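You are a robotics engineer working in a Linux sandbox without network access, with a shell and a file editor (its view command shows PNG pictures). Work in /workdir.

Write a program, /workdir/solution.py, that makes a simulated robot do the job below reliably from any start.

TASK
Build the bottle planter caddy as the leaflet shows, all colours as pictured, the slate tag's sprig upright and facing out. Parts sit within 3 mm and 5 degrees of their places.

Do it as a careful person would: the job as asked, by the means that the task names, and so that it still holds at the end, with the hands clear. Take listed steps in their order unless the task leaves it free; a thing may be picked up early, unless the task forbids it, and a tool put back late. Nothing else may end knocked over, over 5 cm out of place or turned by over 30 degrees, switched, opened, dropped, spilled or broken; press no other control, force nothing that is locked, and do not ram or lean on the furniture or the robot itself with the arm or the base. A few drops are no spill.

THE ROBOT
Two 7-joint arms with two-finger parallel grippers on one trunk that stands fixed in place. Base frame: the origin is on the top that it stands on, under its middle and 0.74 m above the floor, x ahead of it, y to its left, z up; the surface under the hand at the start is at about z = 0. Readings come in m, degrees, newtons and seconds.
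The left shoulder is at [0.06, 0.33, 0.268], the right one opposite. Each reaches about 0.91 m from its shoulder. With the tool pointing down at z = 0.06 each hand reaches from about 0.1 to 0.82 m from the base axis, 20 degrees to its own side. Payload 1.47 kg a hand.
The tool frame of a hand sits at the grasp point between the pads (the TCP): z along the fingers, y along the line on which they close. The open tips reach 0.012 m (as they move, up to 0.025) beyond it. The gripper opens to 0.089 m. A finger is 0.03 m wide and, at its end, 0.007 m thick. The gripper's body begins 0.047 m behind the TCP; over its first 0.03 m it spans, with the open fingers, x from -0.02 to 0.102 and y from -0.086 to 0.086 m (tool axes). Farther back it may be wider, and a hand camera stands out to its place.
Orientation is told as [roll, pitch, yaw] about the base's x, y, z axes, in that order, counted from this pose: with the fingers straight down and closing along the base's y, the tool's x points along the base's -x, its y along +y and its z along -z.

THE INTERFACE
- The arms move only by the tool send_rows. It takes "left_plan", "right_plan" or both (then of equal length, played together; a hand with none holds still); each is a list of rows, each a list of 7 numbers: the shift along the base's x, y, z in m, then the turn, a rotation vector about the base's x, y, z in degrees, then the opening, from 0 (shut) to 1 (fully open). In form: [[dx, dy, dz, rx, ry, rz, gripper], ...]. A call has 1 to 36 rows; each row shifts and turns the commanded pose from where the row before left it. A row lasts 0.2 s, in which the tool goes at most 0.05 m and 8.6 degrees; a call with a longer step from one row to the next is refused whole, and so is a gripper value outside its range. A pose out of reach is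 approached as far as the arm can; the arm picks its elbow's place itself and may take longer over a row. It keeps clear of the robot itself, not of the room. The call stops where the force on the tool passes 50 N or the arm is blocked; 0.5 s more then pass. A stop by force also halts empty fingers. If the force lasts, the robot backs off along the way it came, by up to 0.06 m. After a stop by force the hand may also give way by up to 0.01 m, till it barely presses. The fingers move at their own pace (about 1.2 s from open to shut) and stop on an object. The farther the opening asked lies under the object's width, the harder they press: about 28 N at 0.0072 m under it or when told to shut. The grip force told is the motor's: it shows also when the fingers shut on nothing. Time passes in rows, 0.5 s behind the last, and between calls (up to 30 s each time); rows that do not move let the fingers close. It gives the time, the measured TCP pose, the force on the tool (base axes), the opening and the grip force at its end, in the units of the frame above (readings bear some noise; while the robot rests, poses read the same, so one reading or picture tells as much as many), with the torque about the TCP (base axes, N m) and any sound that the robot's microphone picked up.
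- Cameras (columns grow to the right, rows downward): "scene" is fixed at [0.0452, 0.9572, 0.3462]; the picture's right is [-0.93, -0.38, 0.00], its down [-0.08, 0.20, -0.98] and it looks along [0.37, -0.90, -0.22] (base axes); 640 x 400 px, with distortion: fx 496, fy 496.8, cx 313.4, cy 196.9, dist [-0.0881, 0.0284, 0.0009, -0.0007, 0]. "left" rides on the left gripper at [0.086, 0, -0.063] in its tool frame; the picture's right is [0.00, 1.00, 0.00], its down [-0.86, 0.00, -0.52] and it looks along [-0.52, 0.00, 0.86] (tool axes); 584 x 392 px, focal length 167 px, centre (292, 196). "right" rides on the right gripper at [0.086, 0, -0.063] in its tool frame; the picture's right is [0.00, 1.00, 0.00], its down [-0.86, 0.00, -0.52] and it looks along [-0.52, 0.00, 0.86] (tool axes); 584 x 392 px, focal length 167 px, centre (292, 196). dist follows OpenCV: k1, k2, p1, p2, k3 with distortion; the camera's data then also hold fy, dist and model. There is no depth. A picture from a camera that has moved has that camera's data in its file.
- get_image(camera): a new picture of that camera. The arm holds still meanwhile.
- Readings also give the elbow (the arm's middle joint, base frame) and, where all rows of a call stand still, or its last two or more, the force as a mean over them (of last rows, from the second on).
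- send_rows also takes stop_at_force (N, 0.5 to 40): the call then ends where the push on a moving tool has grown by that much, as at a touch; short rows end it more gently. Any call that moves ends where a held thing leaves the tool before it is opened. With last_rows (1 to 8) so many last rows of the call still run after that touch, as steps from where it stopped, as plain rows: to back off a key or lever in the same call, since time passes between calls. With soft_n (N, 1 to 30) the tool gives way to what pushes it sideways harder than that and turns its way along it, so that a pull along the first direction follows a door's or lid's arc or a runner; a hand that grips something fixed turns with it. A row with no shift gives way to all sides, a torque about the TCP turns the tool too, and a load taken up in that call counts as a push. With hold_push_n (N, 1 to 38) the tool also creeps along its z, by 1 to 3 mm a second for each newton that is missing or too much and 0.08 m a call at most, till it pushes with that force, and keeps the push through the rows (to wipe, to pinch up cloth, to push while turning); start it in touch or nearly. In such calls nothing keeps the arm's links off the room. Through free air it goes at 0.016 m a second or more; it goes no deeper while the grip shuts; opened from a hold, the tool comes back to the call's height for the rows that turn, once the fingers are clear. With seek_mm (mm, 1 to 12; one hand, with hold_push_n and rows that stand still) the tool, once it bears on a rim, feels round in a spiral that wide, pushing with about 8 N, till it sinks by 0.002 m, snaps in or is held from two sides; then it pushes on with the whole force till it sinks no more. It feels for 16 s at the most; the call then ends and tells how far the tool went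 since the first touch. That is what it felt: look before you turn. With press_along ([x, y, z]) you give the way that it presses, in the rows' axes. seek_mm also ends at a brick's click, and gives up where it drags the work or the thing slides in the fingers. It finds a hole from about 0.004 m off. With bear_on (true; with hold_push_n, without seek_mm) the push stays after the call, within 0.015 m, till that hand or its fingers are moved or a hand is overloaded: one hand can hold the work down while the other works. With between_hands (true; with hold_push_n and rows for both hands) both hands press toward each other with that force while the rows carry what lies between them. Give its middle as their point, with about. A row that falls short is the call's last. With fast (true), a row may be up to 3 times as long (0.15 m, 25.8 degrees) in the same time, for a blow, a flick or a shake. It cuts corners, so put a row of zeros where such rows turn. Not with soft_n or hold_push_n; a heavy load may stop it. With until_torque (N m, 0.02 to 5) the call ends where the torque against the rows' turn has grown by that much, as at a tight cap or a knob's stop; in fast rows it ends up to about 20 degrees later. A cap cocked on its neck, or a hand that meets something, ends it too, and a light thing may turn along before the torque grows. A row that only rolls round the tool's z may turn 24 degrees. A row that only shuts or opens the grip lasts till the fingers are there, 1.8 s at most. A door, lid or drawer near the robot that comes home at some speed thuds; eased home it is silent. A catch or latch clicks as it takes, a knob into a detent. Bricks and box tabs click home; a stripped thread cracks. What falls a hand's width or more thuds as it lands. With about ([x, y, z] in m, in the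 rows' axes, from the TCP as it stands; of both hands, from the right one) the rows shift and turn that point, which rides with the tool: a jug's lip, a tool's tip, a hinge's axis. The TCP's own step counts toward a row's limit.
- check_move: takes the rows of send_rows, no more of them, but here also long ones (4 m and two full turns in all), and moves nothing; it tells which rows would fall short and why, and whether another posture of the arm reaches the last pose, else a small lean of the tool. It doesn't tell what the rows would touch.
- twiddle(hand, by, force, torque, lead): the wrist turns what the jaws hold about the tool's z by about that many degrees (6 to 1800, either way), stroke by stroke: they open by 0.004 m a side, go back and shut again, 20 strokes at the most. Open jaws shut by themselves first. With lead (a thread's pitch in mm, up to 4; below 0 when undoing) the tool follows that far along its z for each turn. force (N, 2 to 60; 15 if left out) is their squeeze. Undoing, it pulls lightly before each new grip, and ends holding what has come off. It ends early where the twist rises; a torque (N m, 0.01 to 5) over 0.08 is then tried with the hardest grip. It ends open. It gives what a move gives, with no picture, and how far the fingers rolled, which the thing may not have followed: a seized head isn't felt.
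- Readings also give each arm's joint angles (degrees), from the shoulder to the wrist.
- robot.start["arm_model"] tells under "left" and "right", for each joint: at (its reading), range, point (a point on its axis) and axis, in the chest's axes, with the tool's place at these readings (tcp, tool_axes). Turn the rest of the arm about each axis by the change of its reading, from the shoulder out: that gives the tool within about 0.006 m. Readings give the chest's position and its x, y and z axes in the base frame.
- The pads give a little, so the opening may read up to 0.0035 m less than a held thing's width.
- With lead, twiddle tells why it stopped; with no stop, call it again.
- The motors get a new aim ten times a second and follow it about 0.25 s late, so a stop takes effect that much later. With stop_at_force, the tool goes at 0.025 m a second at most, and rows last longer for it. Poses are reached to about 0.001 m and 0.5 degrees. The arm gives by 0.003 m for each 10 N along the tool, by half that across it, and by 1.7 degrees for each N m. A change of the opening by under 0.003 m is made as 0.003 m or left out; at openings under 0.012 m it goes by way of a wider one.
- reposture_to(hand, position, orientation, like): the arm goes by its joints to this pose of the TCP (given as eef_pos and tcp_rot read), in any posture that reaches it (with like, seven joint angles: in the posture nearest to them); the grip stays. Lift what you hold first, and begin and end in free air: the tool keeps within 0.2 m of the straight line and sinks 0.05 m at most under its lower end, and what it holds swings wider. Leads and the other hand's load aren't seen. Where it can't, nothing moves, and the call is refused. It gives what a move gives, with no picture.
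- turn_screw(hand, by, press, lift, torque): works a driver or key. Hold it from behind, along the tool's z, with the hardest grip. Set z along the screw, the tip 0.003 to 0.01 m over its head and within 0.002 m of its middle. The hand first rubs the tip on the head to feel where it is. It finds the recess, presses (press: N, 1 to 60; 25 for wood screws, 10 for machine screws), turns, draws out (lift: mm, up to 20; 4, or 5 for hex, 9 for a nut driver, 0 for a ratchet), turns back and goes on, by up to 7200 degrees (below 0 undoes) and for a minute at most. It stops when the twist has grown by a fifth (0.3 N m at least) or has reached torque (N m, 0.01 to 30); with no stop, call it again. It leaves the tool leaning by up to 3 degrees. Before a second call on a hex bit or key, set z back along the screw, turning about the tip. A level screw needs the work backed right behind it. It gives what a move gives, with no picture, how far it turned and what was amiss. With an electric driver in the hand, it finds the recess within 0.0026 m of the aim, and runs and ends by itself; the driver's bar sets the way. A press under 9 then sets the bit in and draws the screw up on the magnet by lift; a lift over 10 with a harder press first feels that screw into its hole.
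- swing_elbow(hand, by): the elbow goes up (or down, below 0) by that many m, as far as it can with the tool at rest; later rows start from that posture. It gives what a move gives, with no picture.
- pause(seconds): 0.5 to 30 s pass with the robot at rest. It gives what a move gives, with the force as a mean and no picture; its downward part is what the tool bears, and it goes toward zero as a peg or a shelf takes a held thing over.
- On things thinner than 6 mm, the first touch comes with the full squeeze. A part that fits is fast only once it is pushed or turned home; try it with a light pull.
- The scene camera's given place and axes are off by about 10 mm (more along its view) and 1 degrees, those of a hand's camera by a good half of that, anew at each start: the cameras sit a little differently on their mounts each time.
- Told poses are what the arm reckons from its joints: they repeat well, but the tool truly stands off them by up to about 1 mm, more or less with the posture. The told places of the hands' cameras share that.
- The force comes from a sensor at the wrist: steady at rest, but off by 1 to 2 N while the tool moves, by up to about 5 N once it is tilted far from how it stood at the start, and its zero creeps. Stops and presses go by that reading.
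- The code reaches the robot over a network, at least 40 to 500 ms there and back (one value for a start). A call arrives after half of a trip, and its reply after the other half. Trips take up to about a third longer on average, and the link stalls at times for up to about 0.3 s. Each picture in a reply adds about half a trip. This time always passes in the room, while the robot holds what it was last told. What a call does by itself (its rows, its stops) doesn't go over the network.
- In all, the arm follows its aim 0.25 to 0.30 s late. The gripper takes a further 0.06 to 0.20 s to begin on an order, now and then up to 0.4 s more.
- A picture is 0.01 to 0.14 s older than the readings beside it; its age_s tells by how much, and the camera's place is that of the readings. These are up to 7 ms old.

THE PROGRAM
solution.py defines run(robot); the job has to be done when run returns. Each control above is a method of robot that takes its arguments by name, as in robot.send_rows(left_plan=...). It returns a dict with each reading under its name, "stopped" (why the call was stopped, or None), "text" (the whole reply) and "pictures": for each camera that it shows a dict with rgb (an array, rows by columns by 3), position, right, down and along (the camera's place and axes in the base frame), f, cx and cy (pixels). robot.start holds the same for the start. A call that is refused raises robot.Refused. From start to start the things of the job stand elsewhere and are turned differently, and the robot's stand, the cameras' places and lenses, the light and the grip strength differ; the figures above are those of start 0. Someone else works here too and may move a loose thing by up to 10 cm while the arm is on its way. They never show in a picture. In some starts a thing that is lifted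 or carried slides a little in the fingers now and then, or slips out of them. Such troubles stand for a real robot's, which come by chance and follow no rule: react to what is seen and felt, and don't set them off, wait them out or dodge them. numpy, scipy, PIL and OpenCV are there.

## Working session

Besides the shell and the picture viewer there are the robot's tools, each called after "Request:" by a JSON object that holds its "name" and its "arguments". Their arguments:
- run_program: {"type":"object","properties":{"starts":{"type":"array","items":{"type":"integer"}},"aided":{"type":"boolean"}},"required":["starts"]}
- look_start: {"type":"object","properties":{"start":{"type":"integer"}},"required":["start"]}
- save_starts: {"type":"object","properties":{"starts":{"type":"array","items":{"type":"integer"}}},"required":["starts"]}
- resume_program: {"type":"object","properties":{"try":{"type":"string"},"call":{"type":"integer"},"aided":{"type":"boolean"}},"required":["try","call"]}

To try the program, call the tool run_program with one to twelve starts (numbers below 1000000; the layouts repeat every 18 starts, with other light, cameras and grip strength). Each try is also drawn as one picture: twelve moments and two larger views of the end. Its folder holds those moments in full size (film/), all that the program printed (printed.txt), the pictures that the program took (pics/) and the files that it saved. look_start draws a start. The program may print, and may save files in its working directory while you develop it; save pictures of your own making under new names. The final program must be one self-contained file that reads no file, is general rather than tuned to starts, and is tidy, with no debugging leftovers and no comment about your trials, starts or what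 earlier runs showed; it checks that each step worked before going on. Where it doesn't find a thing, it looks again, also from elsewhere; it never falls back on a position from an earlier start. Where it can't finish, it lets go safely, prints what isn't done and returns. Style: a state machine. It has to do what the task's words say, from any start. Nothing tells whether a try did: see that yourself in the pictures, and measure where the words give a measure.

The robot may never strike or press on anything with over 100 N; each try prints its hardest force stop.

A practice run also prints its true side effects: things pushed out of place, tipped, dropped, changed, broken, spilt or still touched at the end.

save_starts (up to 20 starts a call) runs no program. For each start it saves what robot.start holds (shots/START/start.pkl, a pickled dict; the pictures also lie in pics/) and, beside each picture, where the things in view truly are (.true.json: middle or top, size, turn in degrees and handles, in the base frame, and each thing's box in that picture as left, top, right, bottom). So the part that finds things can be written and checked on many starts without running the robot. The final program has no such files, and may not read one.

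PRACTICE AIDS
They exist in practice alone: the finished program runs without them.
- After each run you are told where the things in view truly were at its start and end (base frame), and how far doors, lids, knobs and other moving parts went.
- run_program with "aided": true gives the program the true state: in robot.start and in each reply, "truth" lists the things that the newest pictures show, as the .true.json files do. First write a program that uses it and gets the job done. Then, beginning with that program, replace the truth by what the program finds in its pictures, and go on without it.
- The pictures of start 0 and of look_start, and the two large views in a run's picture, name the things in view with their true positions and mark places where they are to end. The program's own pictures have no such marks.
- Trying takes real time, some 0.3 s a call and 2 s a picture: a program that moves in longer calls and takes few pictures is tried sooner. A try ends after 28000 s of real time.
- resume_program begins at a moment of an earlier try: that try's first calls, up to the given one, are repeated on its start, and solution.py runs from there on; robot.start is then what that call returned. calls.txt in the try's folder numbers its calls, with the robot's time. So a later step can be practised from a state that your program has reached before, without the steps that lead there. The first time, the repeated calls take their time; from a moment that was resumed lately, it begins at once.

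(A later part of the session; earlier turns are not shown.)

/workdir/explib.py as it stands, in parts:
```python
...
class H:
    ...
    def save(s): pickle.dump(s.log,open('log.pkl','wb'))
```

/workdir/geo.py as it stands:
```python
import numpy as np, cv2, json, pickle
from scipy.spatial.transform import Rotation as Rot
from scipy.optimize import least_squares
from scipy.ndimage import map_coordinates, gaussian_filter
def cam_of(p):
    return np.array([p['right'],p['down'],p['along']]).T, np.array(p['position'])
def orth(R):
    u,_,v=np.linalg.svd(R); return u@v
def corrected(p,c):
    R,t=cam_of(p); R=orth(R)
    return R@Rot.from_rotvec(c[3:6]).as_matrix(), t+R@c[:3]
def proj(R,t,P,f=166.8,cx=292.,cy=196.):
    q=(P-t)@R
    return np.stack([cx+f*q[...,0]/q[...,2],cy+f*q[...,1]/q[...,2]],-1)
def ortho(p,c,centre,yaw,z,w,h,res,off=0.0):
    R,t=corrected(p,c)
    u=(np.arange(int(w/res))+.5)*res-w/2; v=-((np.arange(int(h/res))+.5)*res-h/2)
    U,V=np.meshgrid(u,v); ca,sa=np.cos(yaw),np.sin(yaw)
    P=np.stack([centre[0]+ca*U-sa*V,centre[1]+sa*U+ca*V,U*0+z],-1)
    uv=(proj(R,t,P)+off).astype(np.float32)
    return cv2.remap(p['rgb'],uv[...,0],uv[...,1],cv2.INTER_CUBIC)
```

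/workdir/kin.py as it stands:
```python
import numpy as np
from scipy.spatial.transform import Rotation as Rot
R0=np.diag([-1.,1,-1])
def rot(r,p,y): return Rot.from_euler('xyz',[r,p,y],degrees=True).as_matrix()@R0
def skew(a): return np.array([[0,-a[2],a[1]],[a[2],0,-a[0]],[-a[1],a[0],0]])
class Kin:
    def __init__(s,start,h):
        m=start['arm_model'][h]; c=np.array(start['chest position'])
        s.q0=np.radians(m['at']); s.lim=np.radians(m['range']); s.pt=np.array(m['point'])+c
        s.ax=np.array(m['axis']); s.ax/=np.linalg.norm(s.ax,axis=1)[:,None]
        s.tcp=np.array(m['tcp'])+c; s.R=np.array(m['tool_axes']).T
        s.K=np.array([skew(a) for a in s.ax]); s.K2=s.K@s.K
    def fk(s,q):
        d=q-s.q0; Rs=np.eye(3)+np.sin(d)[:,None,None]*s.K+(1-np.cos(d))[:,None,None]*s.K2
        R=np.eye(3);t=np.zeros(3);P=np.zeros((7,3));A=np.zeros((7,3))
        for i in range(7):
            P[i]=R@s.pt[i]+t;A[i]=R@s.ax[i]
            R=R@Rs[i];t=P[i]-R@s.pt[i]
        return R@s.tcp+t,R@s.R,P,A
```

```bash
cd /workdir; cut -c1-175 runs/004_start1/printed.txt | head -56; python3 - <<'E'
import pickle,cv2,numpy as np
L=pickle.load(open('runs/004_start1/log.pkl','rb'))
print([(i,t) for i,(h,r,l,t) in enumerate(L)])
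ims=[r['pictures'][h]['rgb'][::-1,::-1,::-1] for h,r,l,t in L if t in('handle','succ','cup','neck','grip','rack')]
sel=[0,1,2,3,4,5,6,7,8,10,14,16]
ims=[ims[i] for i in sel]
cv2.imwrite('tmp/a.png',np.vstack([np.hstack(ims[i:i+3]) for i in range(0,12,3)]))
E
```

```text
go right [ 0.3  -0.55  0.35] [  0.   0. -30.] t 3.2 err [ 0.6 -0.1 -0.2] [-0.1, 0.0, -29.8] q [43.3, -61.2, -45.4, 120.2, -40.8, 106.9, -147.0] F [0.0, 0.1, -0.2] [-0.02, -0.0
go left [0.33 0.03 0.16] [0. 0. 0.] t 5.2 err [ 0.  -0.2  0. ] [0.0, 0.0, 0.1] q [60.4, -7.6, -12.2, 137.0, -2.0, 50.4, -130.3] F [0.0, 0.0, 0.1] [-0.02, 0.01, 0.0] w 0.089 0.
go left [0.3  0.07 0.16] [ 0.  0. 45.] t 7.6 err [ 0.2  0.8 -0.1] [-0.1, -0.1, 45.0] q [54.1, -17.5, -6.7, 146.6, -2.7, 50.7, -85.6] F [0.0, -0.1, -0.1] [0.02, 0.01, 0.0] w 0.
go left [0.29 0.08 0.16] [ 0.  0. 90.] t 10.1 err [-0.2  0.   0.7] [-0.1, -0.1, 90.0] q [46.9, -20.3, 0.5, 149.0, 0.0, 51.3, -42.6] F [0.0, 0.0, 0.0] [0.0, 0.0, 0.0] w 0.089 0
go left [0.26 0.05 0.16] [  0.   0. 135.] t 12.4 err [-0.2  0.1  0.4] [-0.2, -0.2, 135.1] q [44.5, -19.4, 9.9, 148.0, 4.0, 51.5, 6.4] F [0.1, 0.2, -0.1] [-0.03, 0.02, 0.0] w 0
go left [0.24 0.03 0.16] [  0.   0. 180.] t 15.0 err [-0.3  0.9  0.5] [-0.3, 0.1, 179.9] q [38.8, -19.2, 19.9, 147.0, 7.9, 51.6, 52.6] F [0.1, 0.0, -0.3] [0.01, 0.03, 0.0] w 0
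go left [ 0.29 -0.02  0.16] [  0.   0. 270.] t 18.6 err [0.4 0.1 0.5] [-0.2, 0.1, -90.2] q [24.6, -5.2, 31.6, 133.6, 3.7, 51.1, 143.6] F [0.0, -0.1, -0.1] [0.0, 0.0, 0.0] w 0.
go left [0.29 0.   0.24] [  0. -20. 270.] t 20.3 err [-0.2  0.2  0.5] [0.0, -20.2, -90.0] q [30.8, -25.4, 17.1, 143.1, 28.0, 49.4, 121.0] F [-0.8, -0.2, 0.2] [0.04, -0.12, 0.0
go left [0.29 0.03 0.24] [  0. -20. 180.] t 23.8 err [0.  0.7 0.1] [0.0, -20.1, -179.9] q [37.9, -6.8, 5.8, 121.5, 14.7, 80.4, 39.3] F [-0.4, -0.3, 0.1] [0.04, -0.05, -0.01] w
go left [0.29 0.03 0.22] [ 0. 15. 90.] t 27.6 err [-0.1  0.4  1. ] [-0.3, 15.0, 90.0] q [54.0, -25.9, -5.8, 146.5, 9.6, 48.1, -47.2] F [-0.6, -0.1, 0.1] [0.02, -0.09, 0.02] w 
go left [0.29 0.03 0.11] [ 0.  0. 90.] t 29.3 err [0.2 0.3 0.2] [-0.2, 0.0, 90.1] q [52.1, -6.6, 0.5, 145.7, -0.2, 40.8, -37.2] F [-0.1, 0.0, -0.1] [-0.01, -0.02, 0.0] w 0.089
go left [0.33 0.03 0.11] [0. 0. 0.] t 32.9 err [0.1 0.7 0.7] [-0.3, 0.1, -0.1] q [52.3, -2.1, -4.5, 140.6, 0.2, 41.4, -132.4] F [-0.2, 0.1, -0.2] [-0.03, -0.03, 0.0] w 0.089 0
go left [0.3303 0.03   0.11  ] [0. 0. 0.] t 33.8 err [-0.3  0.7  0.7] [-0.3, 0.1, -0.1] q [52.3, -2.1, -4.5, 140.6, 0.2, 41.3, -132.4] F [-0.1, 0.0, -0.2] [-0.01, -0.02, 0.0] 
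go left [0.3306 0.03   0.11  ] [0. 0. 0.] t 34.6 err [-0.6  0.7  0.7] [-0.3, 0.1, -0.1] q [52.3, -2.1, -4.5, 140.6, 0.2, 41.4, -132.4] F [-0.1, 0.0, -0.2] [0.0, -0.01, 0.0] w 
go left [0.3309 0.03   0.11  ] [0. 0. 0.] t 35.5 err [-0.4 -0.1  0.6] [-0.2, 0.2, -0.1] q [52.3, -1.9, -4.5, 140.4, 0.2, 41.4, -132.4] F [-0.1, 0.0, -0.1] [0.0, -0.01, 0.0] w 
go left [0.3306 0.03   0.11  ] [0. 0. 0.] t 36.3 err [-0.1 -0.2  0.7] [-0.3, 0.1, -0.1] q [52.3, -1.9, -4.5, 140.4, 0.2, 41.4, -132.4] F [-0.2, 0.0, -0.1] [-0.01, -0.01, 0.0] 
go left [0.3303 0.03   0.11  ] [0. 0. 0.] t 37.1 err [-0.2  0.7  0.6] [-0.3, 0.1, -0.1] q [52.3, -2.1, -4.5, 140.6, 0.2, 41.3, -132.4] F [-0.2, 0.0, -0.2] [0.0, -0.03, 0.0] w 
go left [0.3303 0.0303 0.11  ] [0. 0. 0.] t 37.9 err [-0.3  0.5  0.5] [-0.3, 0.1, -0.1] q [52.3, -2.1, -4.5, 140.6, 0.2, 41.3, -132.4] F [-0.2, -0.1, -0.1] [0.01, -0.02, 0.01]
go left [0.3303 0.0306 0.11  ] [0. 0. 0.] t 38.8 err [-0.3  0.2  0.5] [-0.3, 0.1, -0.1] q [52.3, -2.1, -4.5, 140.6, 0.2, 41.3, -132.4] F [-0.2, 0.0, -0.2] [-0.01, -0.02, 0.0] 
go left [0.3303 0.0296 0.11  ] [0. 0. 0.] t 39.6 err [-0.3  1.2  0.6] [-0.3, 0.1, -0.1] q [52.3, -2.1, -4.5, 140.6, 0.2, 41.3, -132.4] F [-0.1, 0.0, -0.2] [0.0, -0.02, 0.0] w 
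go left [0.3303 0.0296 0.109 ] [0. 0. 0.] t 40.4 err [0.2 0.4 0.3] [-0.2, 0.2, -0.1] q [52.3, -1.7, -4.5, 140.5, 0.2, 41.2, -132.4] F [-0.3, -0.2, 0.1] [0.02, -0.04, 0.01] w 0
go left [0.3303 0.0296 0.109 ] [0. 0. 0.] t 41.2 err [0.3 0.3 0.6] [-0.3, 0.1, -0.1] q [52.3, -1.8, -4.5, 140.5, 0.2, 41.2, -132.4] F [-0.2, -0.1, 0.1] [0.01, -0.02, 0.01] w 0
go left [0.3303 0.0296 0.109 ] [0. 0. 0.] t 42.1 err [0.2 0.3 0.5] [-0.3, 0.1, -0.1] q [52.3, -1.8, -4.5, 140.5, 0.2, 41.2, -132.4] F [-0.2, -0.2, 0.0] [0.02, -0.03, 0.01] w 0
go left [ 0.43 -0.03  0.12] [0. 0. 0.] t 43.7 err [-0.2  0.5  1.1] [-0.3, 0.1, -0.1] q [51.9, 16.1, -8.3, 115.3, 3.4, 48.7, -138.4] F [0.0, 0.0, 0.1] [0.01, -0.01, -0.02] w 0.
go left [ 0.43 -0.13  0.09] [0. 0. 0.] t 45.4 err [-0.5  0.3  0.5] [-0.2, 0.2, -0.1] q [54.8, 31.5, -4.4, 97.2, 3.3, 51.3, -131.1] F [0.0, 0.1, -0.3] [0.0, -0.02, -0.01] w 0.0
go left [ 0.33 -0.1   0.14] [0. 0. 0.] t 46.9 err [-0.5  1.2  0.8] [-0.3, 0.1, -0.1] q [59.5, 12.5, -1.8, 116.5, 0.8, 50.8, -122.9] F [-0.1, -0.2, 0.0] [0.01, -0.02, -0.01] w 
go left [ 0.4  -0.16  0.14] [0. 0. 0.] t 48.5 err [-0.6  0.9  0.5] [-0.2, 0.2, -0.1] q [59.1, 28.7, -4.8, 92.9, 3.0, 58.5, -126.8] F [0.1, -0.3, -0.2] [0.05, 0.01, 0.0] w 0.08
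go left [0.38 0.21 0.2 ] [0. 0. 0.] t 51.3 err [-0.9  1.   0.7] [-0.4, 0.1, -0.1] q [42.0, -25.1, -20.2, 144.4, -9.3, 59.6, -151.8] F [0.2, 0.3, -0.8] [-0.02, 0.01, 0.0] w 0.0
go left [0.381 0.212 0.13 ] [0. 0. 0.] t 52.7 err [-0.5  0.4  1. ] [0.0, 0.0, -0.1] q [42.1, -17.6, -22.2, 151.0, -9.3, 45.8, -152.8] F [-0.2, -0.1, -0.1] [0.02, -0.04, 0.0] w
go left [0.381 0.212 0.07 ] [0. 0. 0.] t 54.5 err [-0.3  0.6  1. ] [0.0, -0.1, -0.1] q [43.4, -7.7, -24.1, 154.5, -5.9, 32.6, -155.7] F [0.0, -0.4, -0.1] [0.06, 0.0, -0.01] w 
go left [0.381 0.212 0.2  ] [0. 0. 0.] t 56.0 err [-0.4  0.9  1.5] [-0.1, -0.2, -0.1] q [41.4, -25.1, -19.7, 144.4, -9.6, 59.6, -151.8] F [-0.2, -0.5, -0.4] [0.06, -0.04, -0.0
go left [0.5   0.343 0.2  ] [ 0.  0. 40.] t 57.8 err [-0.3  1.   1.1] [0.2, 0.0, 39.9] q [30.2, -4.5, -31.4, 125.8, -2.9, 58.1, -139.6] F [-0.2, -0.1, 0.0] [0.02, -0.03, 0.0] 
go left [0.5   0.343 0.14 ] [ 0.  0. 40.] t 59.2 err [-0.4  0.6  0.7] [0.0, 0.0, 40.0] q [29.6, 1.3, -31.5, 131.1, 0.9, 47.8, -142.4] F [-0.1, -0.2, -0.3] [0.03, -0.01, 0.0] w
go left [0.5   0.343 0.08 ] [ 0.  0. 40.] t 60.8 err [-0.8  0.8  0.8] [-0.1, 0.0, 40.1] q [28.1, 9.1, -29.9, 134.3, 7.4, 38.0, -147.2] F [0.0, -0.3, -0.3] [0.06, -0.01, -0.01]
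go left [0.5   0.343 0.14 ] [ 0.  0. 40.] t 61.9 err [-1.1  0.6  0.7] [-0.1, -0.1, 40.0] q [28.6, 1.0, -30.4, 131.3, 0.8, 47.7, -142.3] F [0.0, -0.4, -0.4] [0.06, 0.0, -0.01] 
go left [0.5   0.343 0.14 ] [  0. -35.  40.] t 63.9 err [-0.6  0.8  1. ] [0.0, -35.0, 40.1] q [22.6, -8.0, -19.5, 148.0, -66.4, 28.1, -80.0] F [0.8, 0.5, -1.4] [0.02, 0.0, 0.0
go left [0.4  0.25 0.35] [ 0.  0. 40.] t 66.2 err [-0.7  0.3  1. ] [0.0, -0.3, 39.8] q [41.7, -27.5, -21.4, 120.8, -10.0, 84.9, -116.8] F [0.1, -0.2, -0.3] [0.04, 0.01, 0.0] w
go right [ 0.4  -0.12  0.4 ] [  0.   0. -90.] t 70.0 err [-0.5 -1.1  0.3] [0.1, 0.1, -90.1] q [44.9, -14.2, -11.0, 103.1, -2.7, 90.7, -55.8] F [-0.1, 0.3, 0.0] [-0.04, -0.03, 
go left [0.4  0.25 0.48] [  0.   0. 270.] t 76.5 err [-0.1  0.2  1.8] [0.1, 0.1, -90.1] q [0.6, -17.7, 9.3, 92.0, 2.8, 105.3, 100.0] F [-0.1, -0.3, -0.2] [0.06, -0.02, -0.02] 
go left [0.4  0.03 0.52] [  0. -50. 270.] t 78.9 err [-0.1  0.7  1.5] [-0.1, -50.1, -90.0] q [7.5, -20.4, 8.9, 105.5, 51.4, 80.9, 104.0] F [-1.9, -0.4, 0.9] [0.16, -0.21, 0.23
go right [ 0.4  -0.12  0.4 ] [  0.   0. -90.] t 81.7 err [-0.5 -1.1  0.4] [0.1, 0.1, -90.1] q [44.9, -14.2, -11.0, 103.1, -2.7, 90.7, -55.8] F [-0.2, 0.3, -0.1] [-0.03, -0.04,
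go right [ 0.4  -0.12  0.4 ] [  0.   0. -90.] t 84.3 err [-0.6 -1.1  0.3] [0.1, 0.1, -90.1] q [44.9, -14.2, -11.0, 103.1, -2.7, 90.7, -55.8] F [-0.1, 0.3, -0.1] [-0.05, -0.03,
go right [ 0.4  -0.12  0.4 ] [  0.   0. -90.] t 86.8 err [-0.6 -1.1  0.3] [0.1, 0.1, -90.1] q [44.9, -14.2, -11.0, 103.1, -2.7, 90.7, -55.8] F [-0.2, 0.3, -0.1] [-0.04, -0.04,
go right [ 0.4  -0.12  0.4 ] [  0.   0. -90.] t 89.3 err [-0.6 -1.   0.3] [0.1, 0.1, -90.1] q [44.9, -14.2, -11.0, 103.1, -2.7, 90.7, -55.8] F [-0.2, 0.4, 0.0] [-0.06, -0.03, 
go right [ 0.4  -0.12  0.4 ] [  0.   0. -90.] t 91.9 err [-0.6 -1.1  0.2] [0.1, 0.1, -90.1] q [44.9, -14.2, -11.0, 103.1, -2.7, 90.7, -55.8] F [-0.2, 0.2, -0.1] [-0.03, -0.04,
go right [ 0.4  -0.12  0.4 ] [  0.   0. -90.] t 94.2 err [-0.6 -1.   0.2] [0.1, 0.1, -90.1] q [44.9, -14.2, -11.0, 103.1, -2.7, 90.7, -55.8] F [-0.2, 0.1, 0.0] [-0.01, -0.04, 
go right [ 0.4  -0.12  0.4 ] [   0.    0. -180.] t 98.0 err [-0.5 -1.1  0.2] [-0.2, 0.0, -179.9] q [33.4, -13.9, -1.6, 103.1, -0.2, 90.7, 31.8] F [-0.1, 0.1, 0.0] [-0.01, -0.0
go right [ 0.4  -0.12  0.4 ] [   0.    0. -270.] t 101.7 err [-0.7 -1.1  0.2] [0.0, 0.0, 89.9] q [25.9, -13.9, 4.7, 103.1, 1.1, 90.7, 120.6] F [0.0, 0.1, 0.0] [-0.01, 0.0, 0.0
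go right [ 0.4  -0.12  0.4 ] [  0.   0. -90.] t 107.1 err [-0.6 -1.   0.5] [0.0, 0.1, -90.0] q [45.6, -14.2, -11.6, 103.0, -2.8, 90.8, -55.8] F [0.1, 0.1, -0.4] [-0.01, 0.02, 
go left [0.4  0.25 0.48] [  0.   0. 270.] t 109.1 err [-0.4  0.5  1.9] [0.2, -0.1, -89.8] q [0.2, -17.8, 9.5, 92.1, 3.0, 105.2, 100.2] F [-0.2, 0.0, -0.5] [0.0, -0.04, -0.01] 
go left [0.4  0.45 0.35] [ 0.  0. 90.] t 114.3 err [-0.1  0.3  0.1] [0.3, 0.1, 90.0] q [29.7, -30.0, -36.7, 118.3, -17.3, 87.0, -92.2] F [0.0, -0.2, 0.0] [0.03, -0.01, -0.01] 
go right [ 0.4  -0.3   0.34] [  0.   0. -90.] t 116.3 err [-0.5 -0.7  0.5] [0.1, 0.0, -90.0] q [37.9, -30.2, -24.7, 123.6, -12.2, 84.4, -72.6] F [0.2, 0.2, 0.0] [-0.02, 0.04, 
go right [ 0.4  -0.29  0.27] [  0.   0. -90.] t 117.9 err [-1.  -0.9  0.7] [0.0, 0.0, -90.0] q [37.3, -29.9, -25.4, 134.9, -12.9, 72.9, -71.3] F [-0.2, 0.2, -0.4] [-0.02, -0.0
go right [ 0.4  -0.25  0.28] [  0. -20. -90.] t 119.6 err [-0.9 -1.   1. ] [0.2, -19.8, -90.0] q [39.0, -20.1, -12.0, 128.0, -21.8, 81.9, -56.9] F [-0.1, -0.1, -0.7] [-0.02, -
go right [ 0.36 -0.3   0.27] [   0.    0. -180.] t 123.2 err [-0.5 -1.4  1.3] [0.0, 0.1, -179.9] q [19.4, -36.0, -11.1, 141.1, -6.8, 74.4, 12.2] F [-0.1, 0.2, -0.1] [-0.03, -0
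go right [ 0.38 -0.3   0.27] [  0.   0. -20.] t 128.3 err [-0.7 -1.1  0.9] [0.1, -0.1, -20.1] q [59.0, -43.9, -40.8, 136.8, -27.3, 80.3, -127.8] F [0.2, -0.3, 0.3] [0.05, 0.03
[(0, 'base'), (1, 'base'), (2, 'base'), (3, 'base'), (4, 'base'), (5, 'base'), (6, 'base'), (7, 'base'), (8, 'base'), (9, 'base'), (10, 'base'), (11, 'handle'), (12, 'handle'), (13, 'succ'), (14, 'cup'), (15, 'cup'), (16, 'neck'), (17, 'neck'), (18, 'neck'), (19, 'grip'), (20, 'grip'), (21, 'grip'), (22, 'grip'), (23, 'grip'), (24, 'grip'), (25, 'grip'), (26, 'grip'), (27, 'rack'), (28, 'rack'), (29, 'rack'), (30, 'rack'), (31, 'rack'), (32, 'base'), (33, 'base'), (34, 'base'), (35, 'base'), (36, 'base')]
```

View /workdir/tmp/a.png

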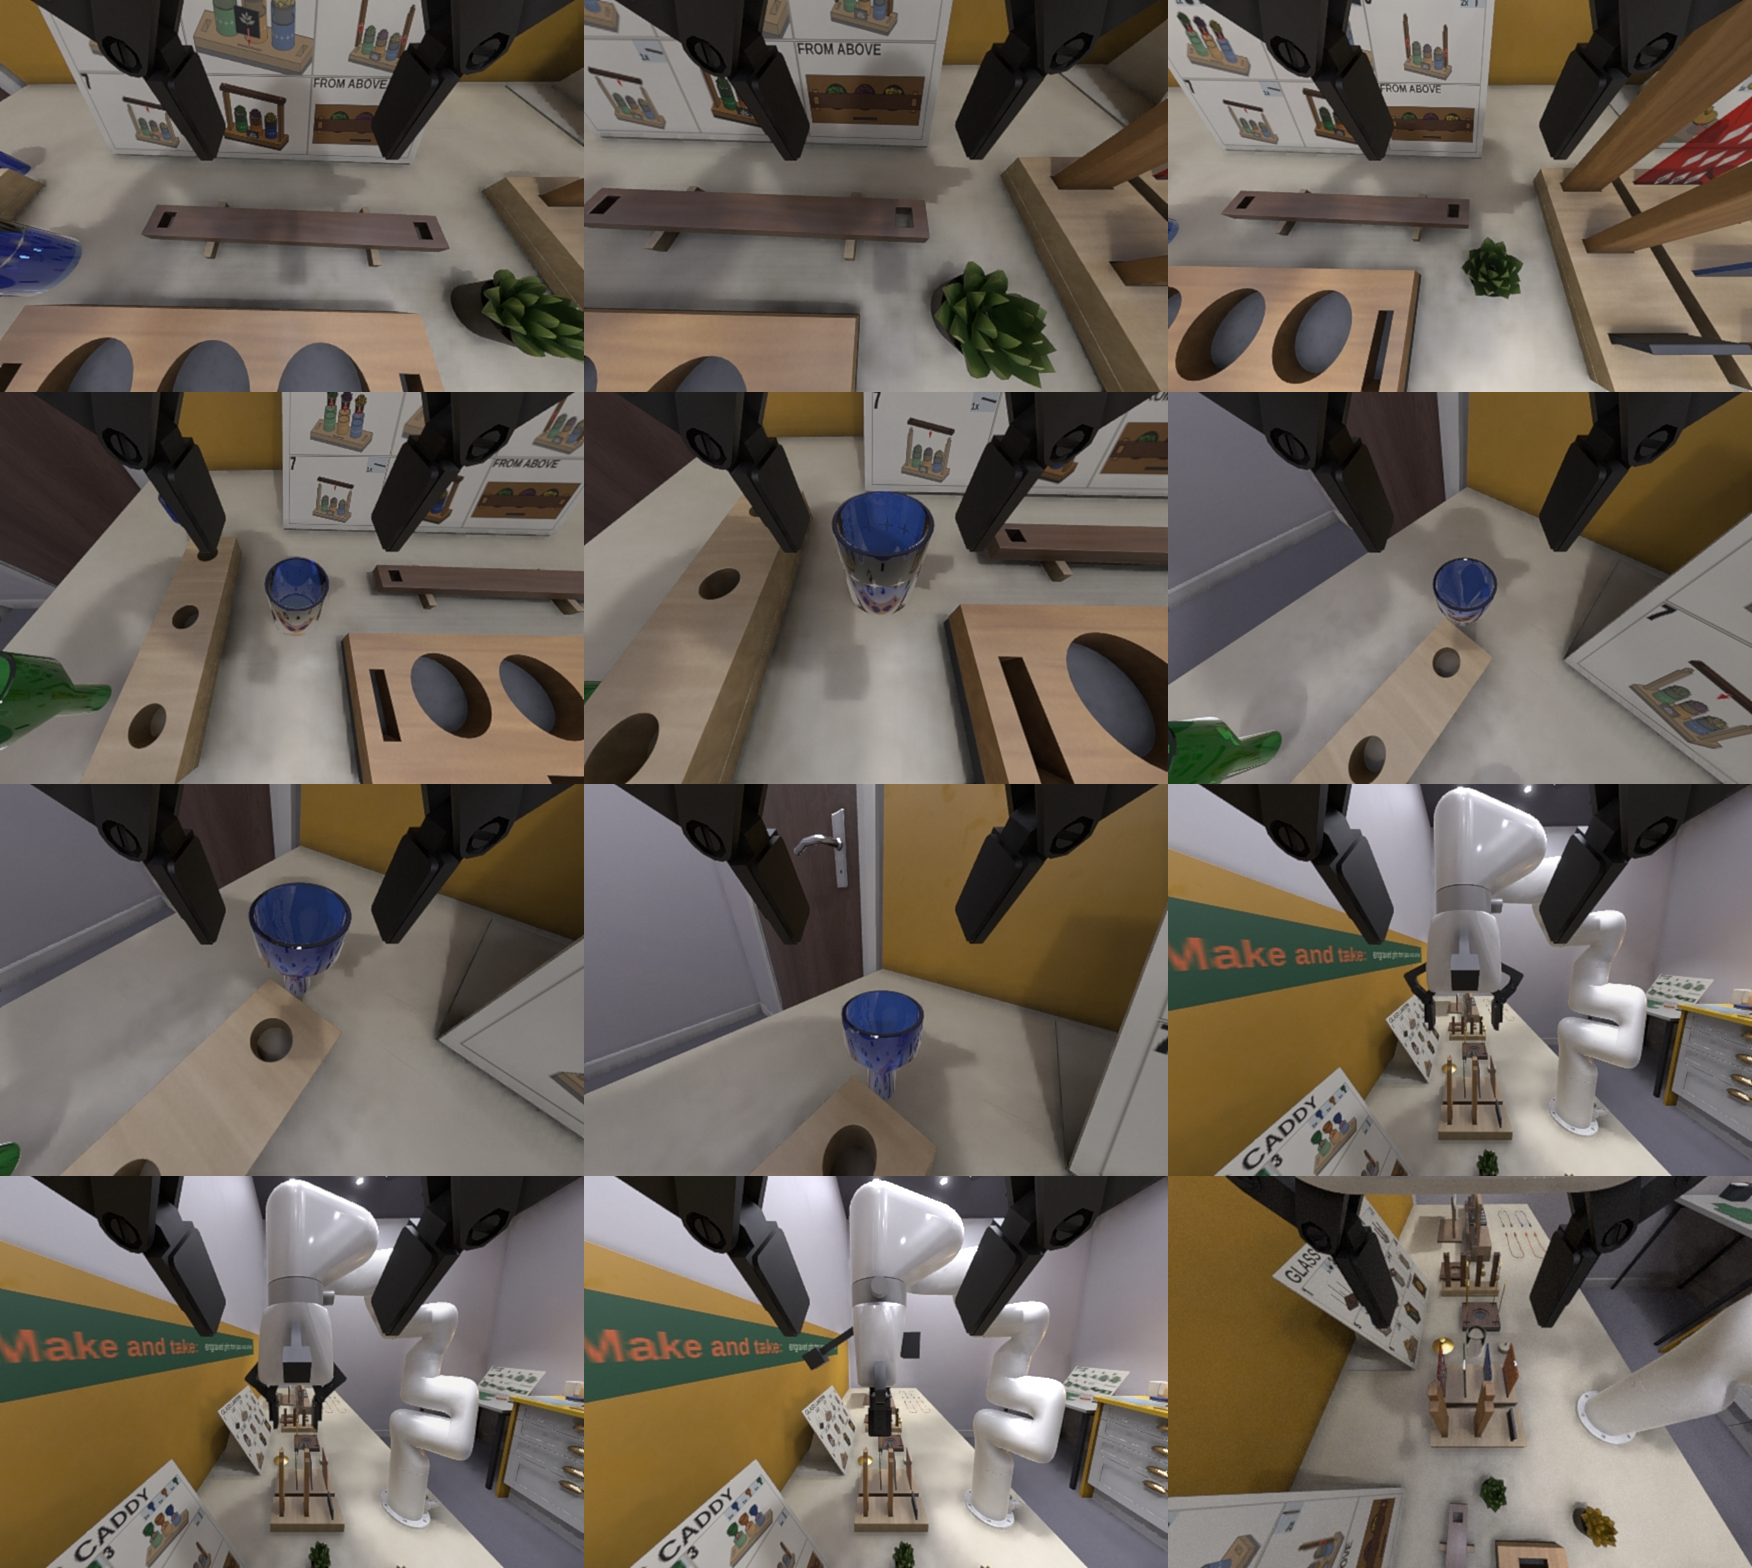

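```bash
cd /workdir; cat > m1.py <<'E'
from geo import *
import sys
np.set_printoptions(precision=3,suppress=True,linewidth=170)
L=pickle.load(open('runs/004_start1/log.pkl','rb'))
GAM=float(sys.argv[1])
def seg(a,b,n):
    a=np.array(a,float);b=np.array(b,float);t=(np.arange(n)+.5)/n*.8+.1
    return a+(b-a)*t[:,None],np.tile((b-a)/np.linalg.norm(b-a),(n,1))
def rect(cx,cy,w,h,z,nw,nh):
    c=[(cx-w/2,cy-h/2,z),(cx+w/2,cy-h/2,z),(cx+w/2,cy+h/2,z),(cx-w/2,cy+h/2,z)]
    return [seg(c[i],c[(i+1)%4],(nw,nh)[i%2]) for i in range(4)]
def circ(cx,cy,r,z,n):
    a=np.arange(n)*2*np.pi/n
    return [(np.stack([cx+r*np.cos(a),cy+r*np.sin(a),z+0*a],1),np.stack([-np.sin(a),np.cos(a),0*a],1))]
def model(g):
    r,pitch,off,mx,mw,ml,my,sy,sw,sl=g
    holes=sum([circ(i*pitch,off,r,.034,40) for i in(-1,0,1)],[])+rect(mx,my,mw,ml,.034,3,10)+rect(-mx,my,mw,ml,.034,3,10)+rect(0,sy,sl,sw,.034,12,2)
    out=rect(0,0,.28,.104,.034,40,16)
    P=np.vstack([p for p,t in holes+out]);T=np.vstack([t for p,t in holes+out]);k=np.r_[np.ones(sum(len(p) for p,t in holes)),np.zeros(sum(len(p) for p,t in out))]
    return P,T,k
def place(P,x): 
    R=Rot.from_euler('z',x[2]).as_matrix(); return P@R.T+[x[0],x[1],0]
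def find(img,u,n,w):
    s=np.arange(-w-2,w+2.01,.25); Q=(u[:,None]+s[None,:,None]*n[:,None]).astype(np.float32)
    pr=np.stack([map_coordinates(img[...,c],[Q[...,1],Q[...,0]],order=3,mode='nearest') for c in range(3)],-1)
    from scipy.ndimage import gaussian_filter1d
    g=np.linalg.norm(gaussian_filter1d(pr,2.4,axis=1,order=1),axis=2)
    sc=g*np.exp(-.5*(s/w)**2)*(np.abs(s)<=w)*((g>=np.roll(g,1,1))&(g>=np.roll(g,-1,1)))
    k=np.clip(sc.argmax(1),1,len(s)-2);i=np.arange(len(u))
    a,b,c=g[i,k-1],g[i,k],g[i,k+1]
    d=s[k]+.25*.5*(a-c)/np.minimum(a-2*b+c,-1e-9)
    ok=(sc.max(1)>0)&(u[:,0]>4)&(u[:,0]<580)&(u[:,1]>4)&(u[:,1]<388)
    return u+d[:,None]*n,ok
V=[(h,r['pictures'][h]) for h,r,l,t in L if t=='base']
IM=[(p['rgb']/255.)**GAM for h,p in V]
g0=np.array([.0275,.07,.008,.122,.013,.045,0,-.04,.006,.061])
x=np.r_[np.zeros(12),.294,.026,np.radians(-91),g0,0,0,0]
x[2]=.007;x[1]=0
def uv(x,h,p,eps=None):
    c=x[:6] if h=='left' else x[6:12]
    R,t=corrected(p,c);P,T,k=model(x[15:25])
    f=166.8+x[26]
    u=proj(R,t,place(P,x[12:15]),f)-.5;u2=proj(R,t,place(P+1e-4*T,x[12:15]),f)-.5
    d=u2-u;d/=np.linalg.norm(d,axis=1)[:,None]
    return u,np.stack([-d[:,1],d[:,0]],1),k
for it,w in enumerate((10,8,6,4,3,2,1.5,1.5)):
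    obs=[]
    for (h,p),im in zip(V,IM):
        u,n,k=uv(x,h,p);q,ok=find(im,u,n,w);obs.append((q,n,ok,k))
    free=np.arange(15) if it<4 else np.arange(26 if it<7 else 27)
    def res(z,split=False):
        y=x.copy();y[free]=z;out=[]
        for (h,p),(q,n,ok,k) in zip(V,obs):
            u,_,_=uv(y,h,p);out.append((np.sum((u-q)*n,1)+k*y[25])[ok])
        return out if split else np.concatenate(out)
    r=least_squares(res,x[free],loss='cauchy',f_scale=max(.2,w/6),x_scale=1e-3);x[free]=r.x
    if it>=6: print(w,np.median(np.abs(r.fun)),'L',x[:3]*1e3,np.degrees(x[3:6]),'R',x[6:9]*1e3,np.degrees(x[9:12]),'\n base',x[12:14]*1e3,np.degrees(x[14]),'geom',x[15:25]*1e3,'bias,f',x[25:27])
    if it==6: np.save('tmp/cal1.npy',x)
print([round(float(np.median(np.abs(e))),2) for e in res(r.x,True)])
x=np.load('tmp/cal1.npy')
for (h,p),(q,n,ok,k) in zip(V,obs):
    def r1(z):
        y=x.copy();y[12:15]+=z;u,_,_=uv(y,h,p);return (np.sum((u-q)*n,1)+k*y[25])[ok]
    r=least_squares(r1,np.zeros(3),loss='cauchy',f_scale=.2,x_scale=1e-3)
    print(h,r.x[:2]*1e3,np.degrees(r.x[2]).round(3),np.median(np.abs(r.fun)).round(3))
E
python3 m1.py 1; python3 m1.py 2.2
```

```text
1.5 0.15097128629780054 L [ 3.147  3.613 11.798] [-0.378  0.392  0.218] R [ 4.552 -2.504  3.561] [ 0.474 -0.262  0.093] 
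 base [293.543  26.692] -91.13285147066992 geom [ 27.758  69.912   8.02  122.037  12.379  44.473   0.049 -39.011   5.64   61.154] bias,f [-0.323  0.   ]
1.5 0.1456527577537415 L [ 3.149  3.592 11.538] [-0.382  0.394  0.208] R [ 4.635 -2.046  3.384] [ 0.569 -0.261  0.053] 
 base [293.534  26.682] -91.11956529002241 geom [ 27.779  69.919   8.017 122.034  12.415  44.503   0.041 -39.016   5.688  61.187] bias,f [-0.341  0.284]
[0.09, 0.12, 0.15, 0.09, 0.11, 0.1, 0.13, 0.19, 0.12, 0.1, 0.11, 0.11, 0.93, 0.9, 0.36, 0.38]
left [-0.006 -0.062] 0.017 0.077
left [-0.158 -0.026] -0.013 0.067
left [-0.178 -0.105] 0.002 0.081
left [ 0.057 -0.046] 0.017 0.082
left [-0.085  0.115] -0.008 0.087
left [-0.115  0.01 ] 0.038 0.091
left [-0.169 -0.172] 0.033 0.091
left [ 0.178 -0.292] -0.009 0.084
left [-0.036  0.227] 0.019 0.095
left [-0.025 -0.015] -0.014 0.098
left [ 0.113 -0.04 ] 0.026 0.097
right [-0.032  0.046] -0.184 0.1
right [1.357 0.717] -0.195 0.172
right [1.439 0.577] -0.087 0.245
right [0.534 0.242] -0.194 0.243
right [0.254 0.507] -0.328 0.123
1.5 0.15259941768476615 L [ 3.182  3.607 11.841] [-0.366  0.381  0.218] R [ 4.519 -2.717  3.638] [ 0.449 -0.274  0.119] 
 base [293.527  26.675] -91.13922787271376 geom [ 27.71   69.96    8.021 122.007  12.505  44.573   0.077 -38.98    5.771  61.254] bias,f [-0.063  0.   ]
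1.5 0.14838794624989404 L [ 3.182  3.592 11.535] [-0.369  0.385  0.207] R [ 4.607 -2.211  3.32 ] [ 0.549 -0.275  0.089] 
 base [293.516  26.662] -91.12419367585063 geom [ 27.727  69.968   8.018 122.009  12.534  44.605   0.064 -38.984   5.801  61.28 ] bias,f [-0.078  0.332]
[0.08, 0.11, 0.15, 0.09, 0.11, 0.11, 0.14, 0.16, 0.11, 0.09, 0.11, 0.12, 0.89, 0.86, 0.41, 0.36]
left [-0.01  -0.067] 0.025 0.08
left [-0.149 -0.031] -0.01 0.069
left [-0.185 -0.098] 0.013 0.087
left [ 0.052 -0.059] 0.013 0.08
left [-0.074  0.127] -0.01 0.088
left [-0.122  0.021] 0.041 0.092
left [-0.185 -0.196] 0.024 0.088
left [ 0.117 -0.282] -0.014 0.08
left [-0.023  0.196] 0.016 0.087
left [-0.028 -0.014] -0.016 0.086
left [ 0.107 -0.035] 0.028 0.109
right [-0.05   0.033] -0.226 0.095
right [1.266 0.673] -0.228 0.154
right [1.43  0.619] -0.184 0.205
right [0.598 0.329] -0.22 0.256
right [0.288 0.458] -0.348 0.122
```

```bash
cd /workdir
cat > m2.py <<'E'
from geo import *
from kin import rot
L=pickle.load(open('runs/004_start1/log.pkl','rb'))
x=np.load('tmp/cal1.npy')
def plane(i,o,eu,ev,w,h,res,gain=1,grid=.01,L=L,x=x):
    hh,r,l,t=L[i];p=r['pictures'][hh];R,tt=corrected(p,x[:6] if hh=='left' else x[6:12])
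    u=(np.arange(int(w/res))+.5)*res-w/2; v=-((np.arange(int(h/res))+.5)*res-h/2)
    U,V=np.meshgrid(u,v);P=np.array(o)+U[...,None]*np.array(eu)+V[...,None]*np.array(ev)
    uv=(proj(R,tt,P)-.5).astype(np.float32)
    im=cv2.remap(p['rgb'],uv[...,0],uv[...,1],cv2.INTER_CUBIC)
    im=(255*(im/255.)**(1/gain)).astype(np.uint8)[...,::-1].copy()
    for a in np.arange(-1,1,grid):
        for b in np.arange(-1,1,grid):
            if abs(a)<w/2 and abs(b)<h/2: cv2.circle(im,(int((a+w/2)/res),int((h/2-b)/res)),2 if min(abs(a),abs(b))<1e-6 else 1,(0,0,255),-1)
    return im
if __name__=='__main__':
    o=[]
    for i in (19,20,21,23,25):
        c=np.array(L[i][2]['right_eef_pos']);print(L[i][2]['right_grip_width'])
        o.append(plane(i,c+[0,0.012 if i!=25 else 0,.05],[1,0,0],[0,0,1],.2 if i!=25 else .24,.18,.0004,1.6))
    o.append(np.zeros((450,400,3),np.uint8))
    cv2.imwrite('tmp/a.png',np.vstack([np.hstack(o[:3]),np.hstack(o[3:])]))
E
python3 m2.py
```

```text
0.089
0.0659
0.0518
0.008
0.0538Traceback (most recent call last):
  File "/workdir/m2.py", line 22, in <module>
    cv2.imwrite('tmp/a.png',np.vstack([np.hstack(o[:3]),np.hstack(o[3:])]))
                                                        ~~~~~~~~~^^^^^^^
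    return _nx.concatenate(arrs, 1, dtype=dtype, casting=casting)
           ~~~~~~~~~~~~~~~^^^^^^^^^^^^^^^^^^^^^^^^^^^^^^^^^^^^^^^
ValueError: all the input array dimensions except for the concatenation axis must match exactly, but along dimension 0, the array at index 0 has size 449 and the array at index 2 has size 450
```

View /workdir/tmp/a.png

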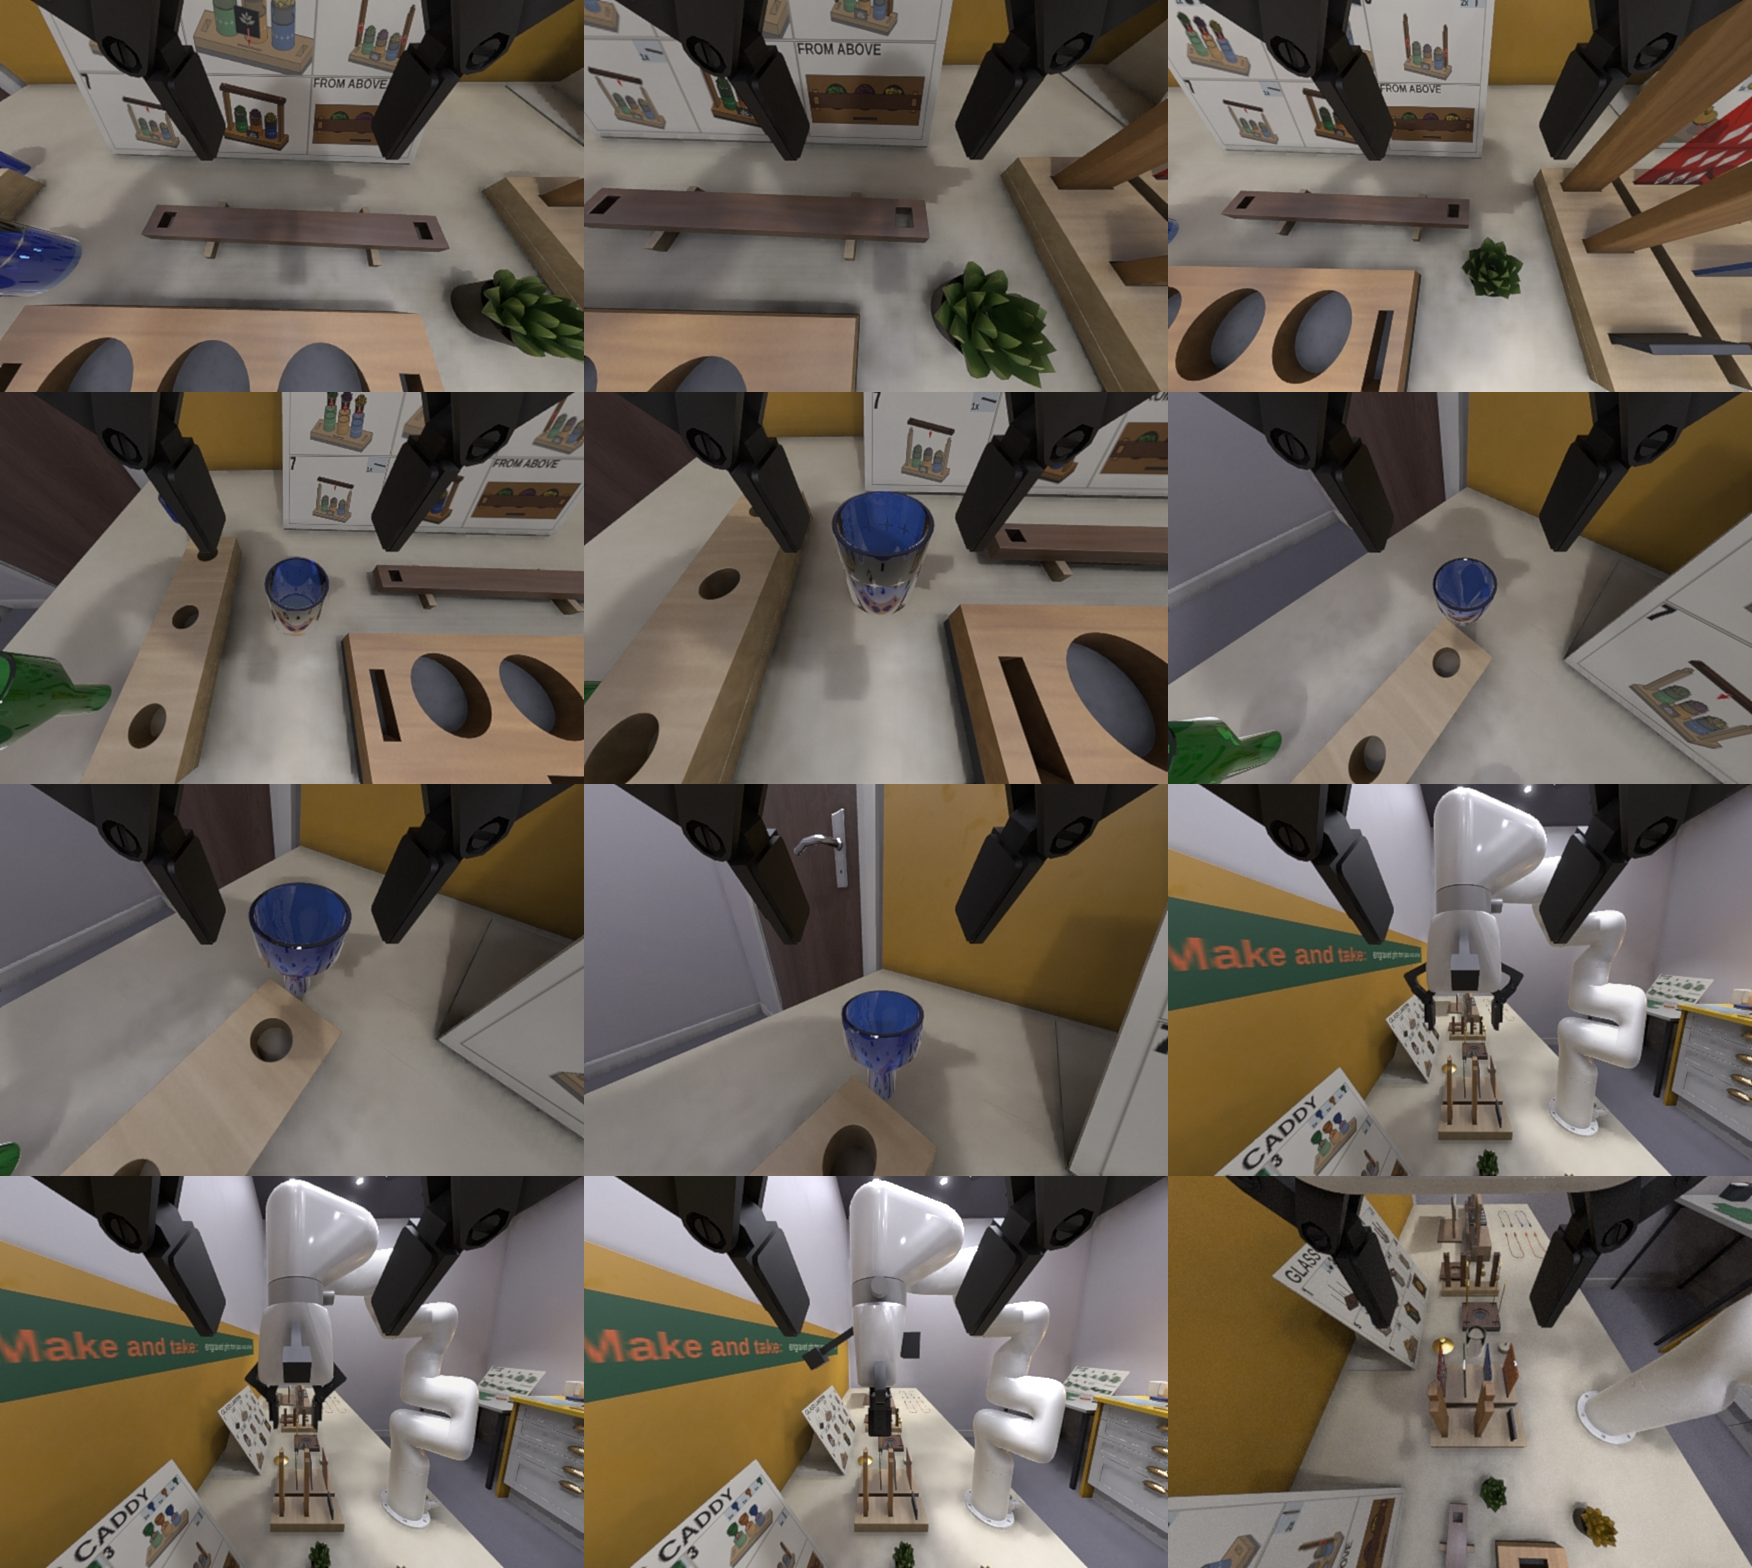

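```bash
cd /workdir; sed -i 's/int(w\/res))+.5/round(w\/res))+.5/; s/int(h\/res))+.5/round(h\/res))+.5/' m2.py; rm tmp/a.png; python3 m2.py
```

```text
0.089
0.0659
0.0518
0.008
0.0538
```

View /workdir/tmp/a.png

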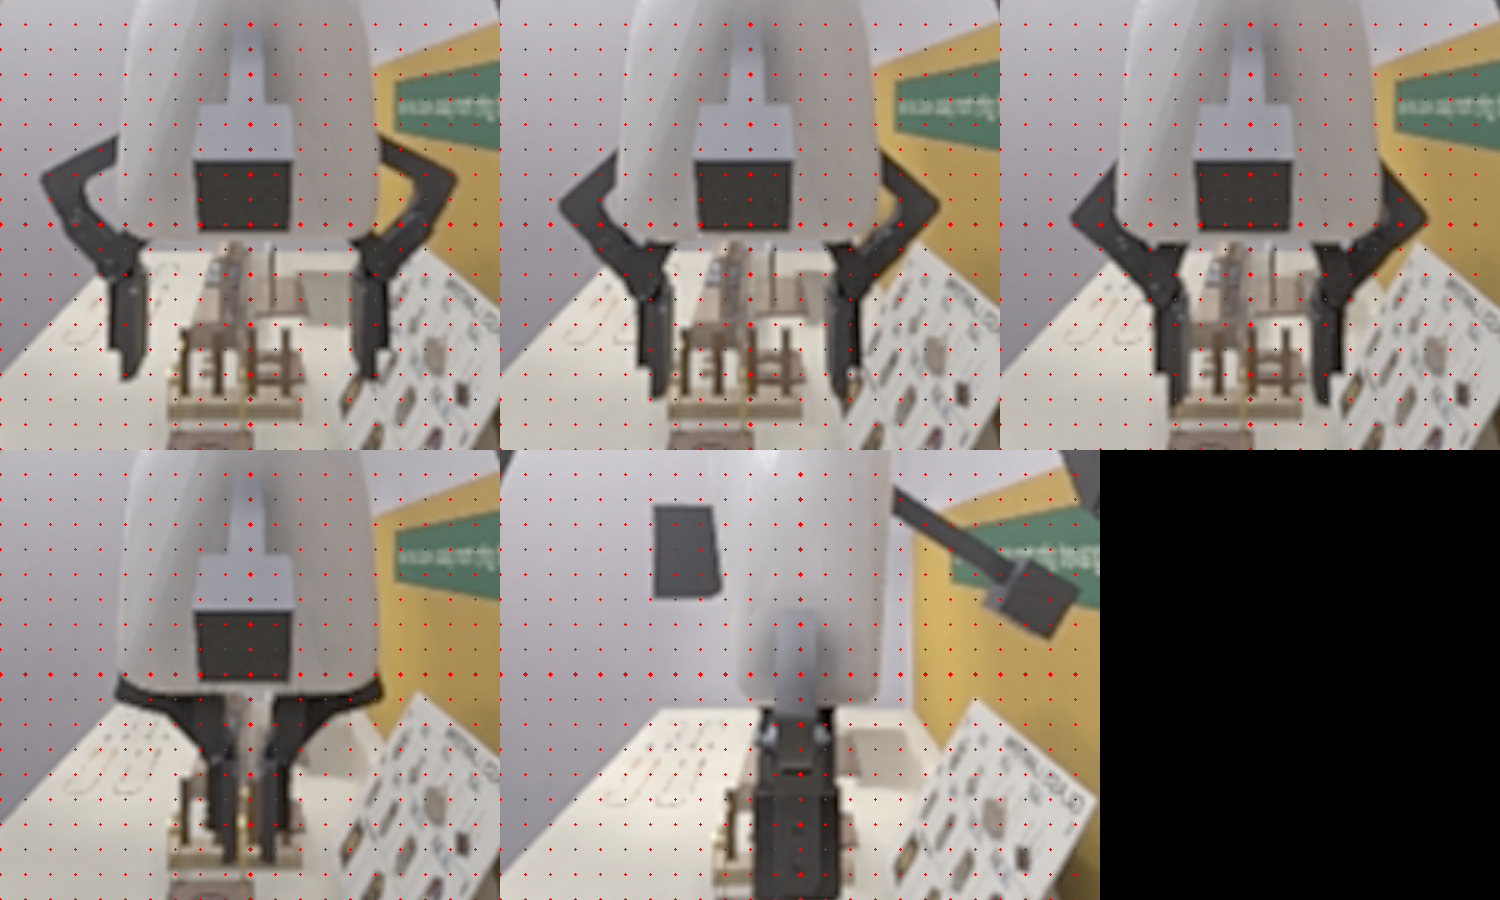

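```bash
cd /workdir
cat > m3.py <<'E'
from m2 import *
def side(i,c,w,h,res,**k):
    hh,r,l,t=k.get('L',L)[i];p=r['pictures'][hh];d=np.array(c)-p['position'];d[2]=0;d/=np.linalg.norm(d)
    return plane(i,c,[d[1],-d[0],0],[0,0,1],w,h,res,1.4,**k)
if __name__=='__main__':
    a=np.radians(-93)
    o1=plane(12,[.412,-.026,.026],[np.cos(a),np.sin(a),0],[-np.sin(a),np.cos(a),0],.32,.06,.0002,1.6)
    o=[side(18,[.5,.343,.04],.08,.1,.0002),side(15,[.381,.212,.04],.08,.1,.0002),side(11,[.344,-.184,.04],.08,.1,.0002),side(12,[.298,.398,.04],.08,.1,.0002)]
    o[3]=side(17,[.298,.398,.04],.08,.1,.0002)
    L3=pickle.load(open('runs/003_start1/log.pkl','rb'));L3=[(*e,'') for e in L3]
    o2=[side(11,[.344,-.184,.04],.08,.1,.0002,L=L3),side(11,[.5,.343,.04],.08,.1,.0002,L=L3),plane(16,[.359,-.3,.18],[0,-1,0],[0,0,1],.08,.1,.0002,1.4,L=L3),plane(17,[.2925,-.3,.04],[0,-1,0],[0,0,1],.08,.1,.0002,1.4,L=L3)]
    cv2.imwrite('tmp/a.png',np.vstack([o1,np.hstack(o),np.hstack(o2)]))
E
rm tmp/a.png; python3 m3.py
```

```text
(no output)
```

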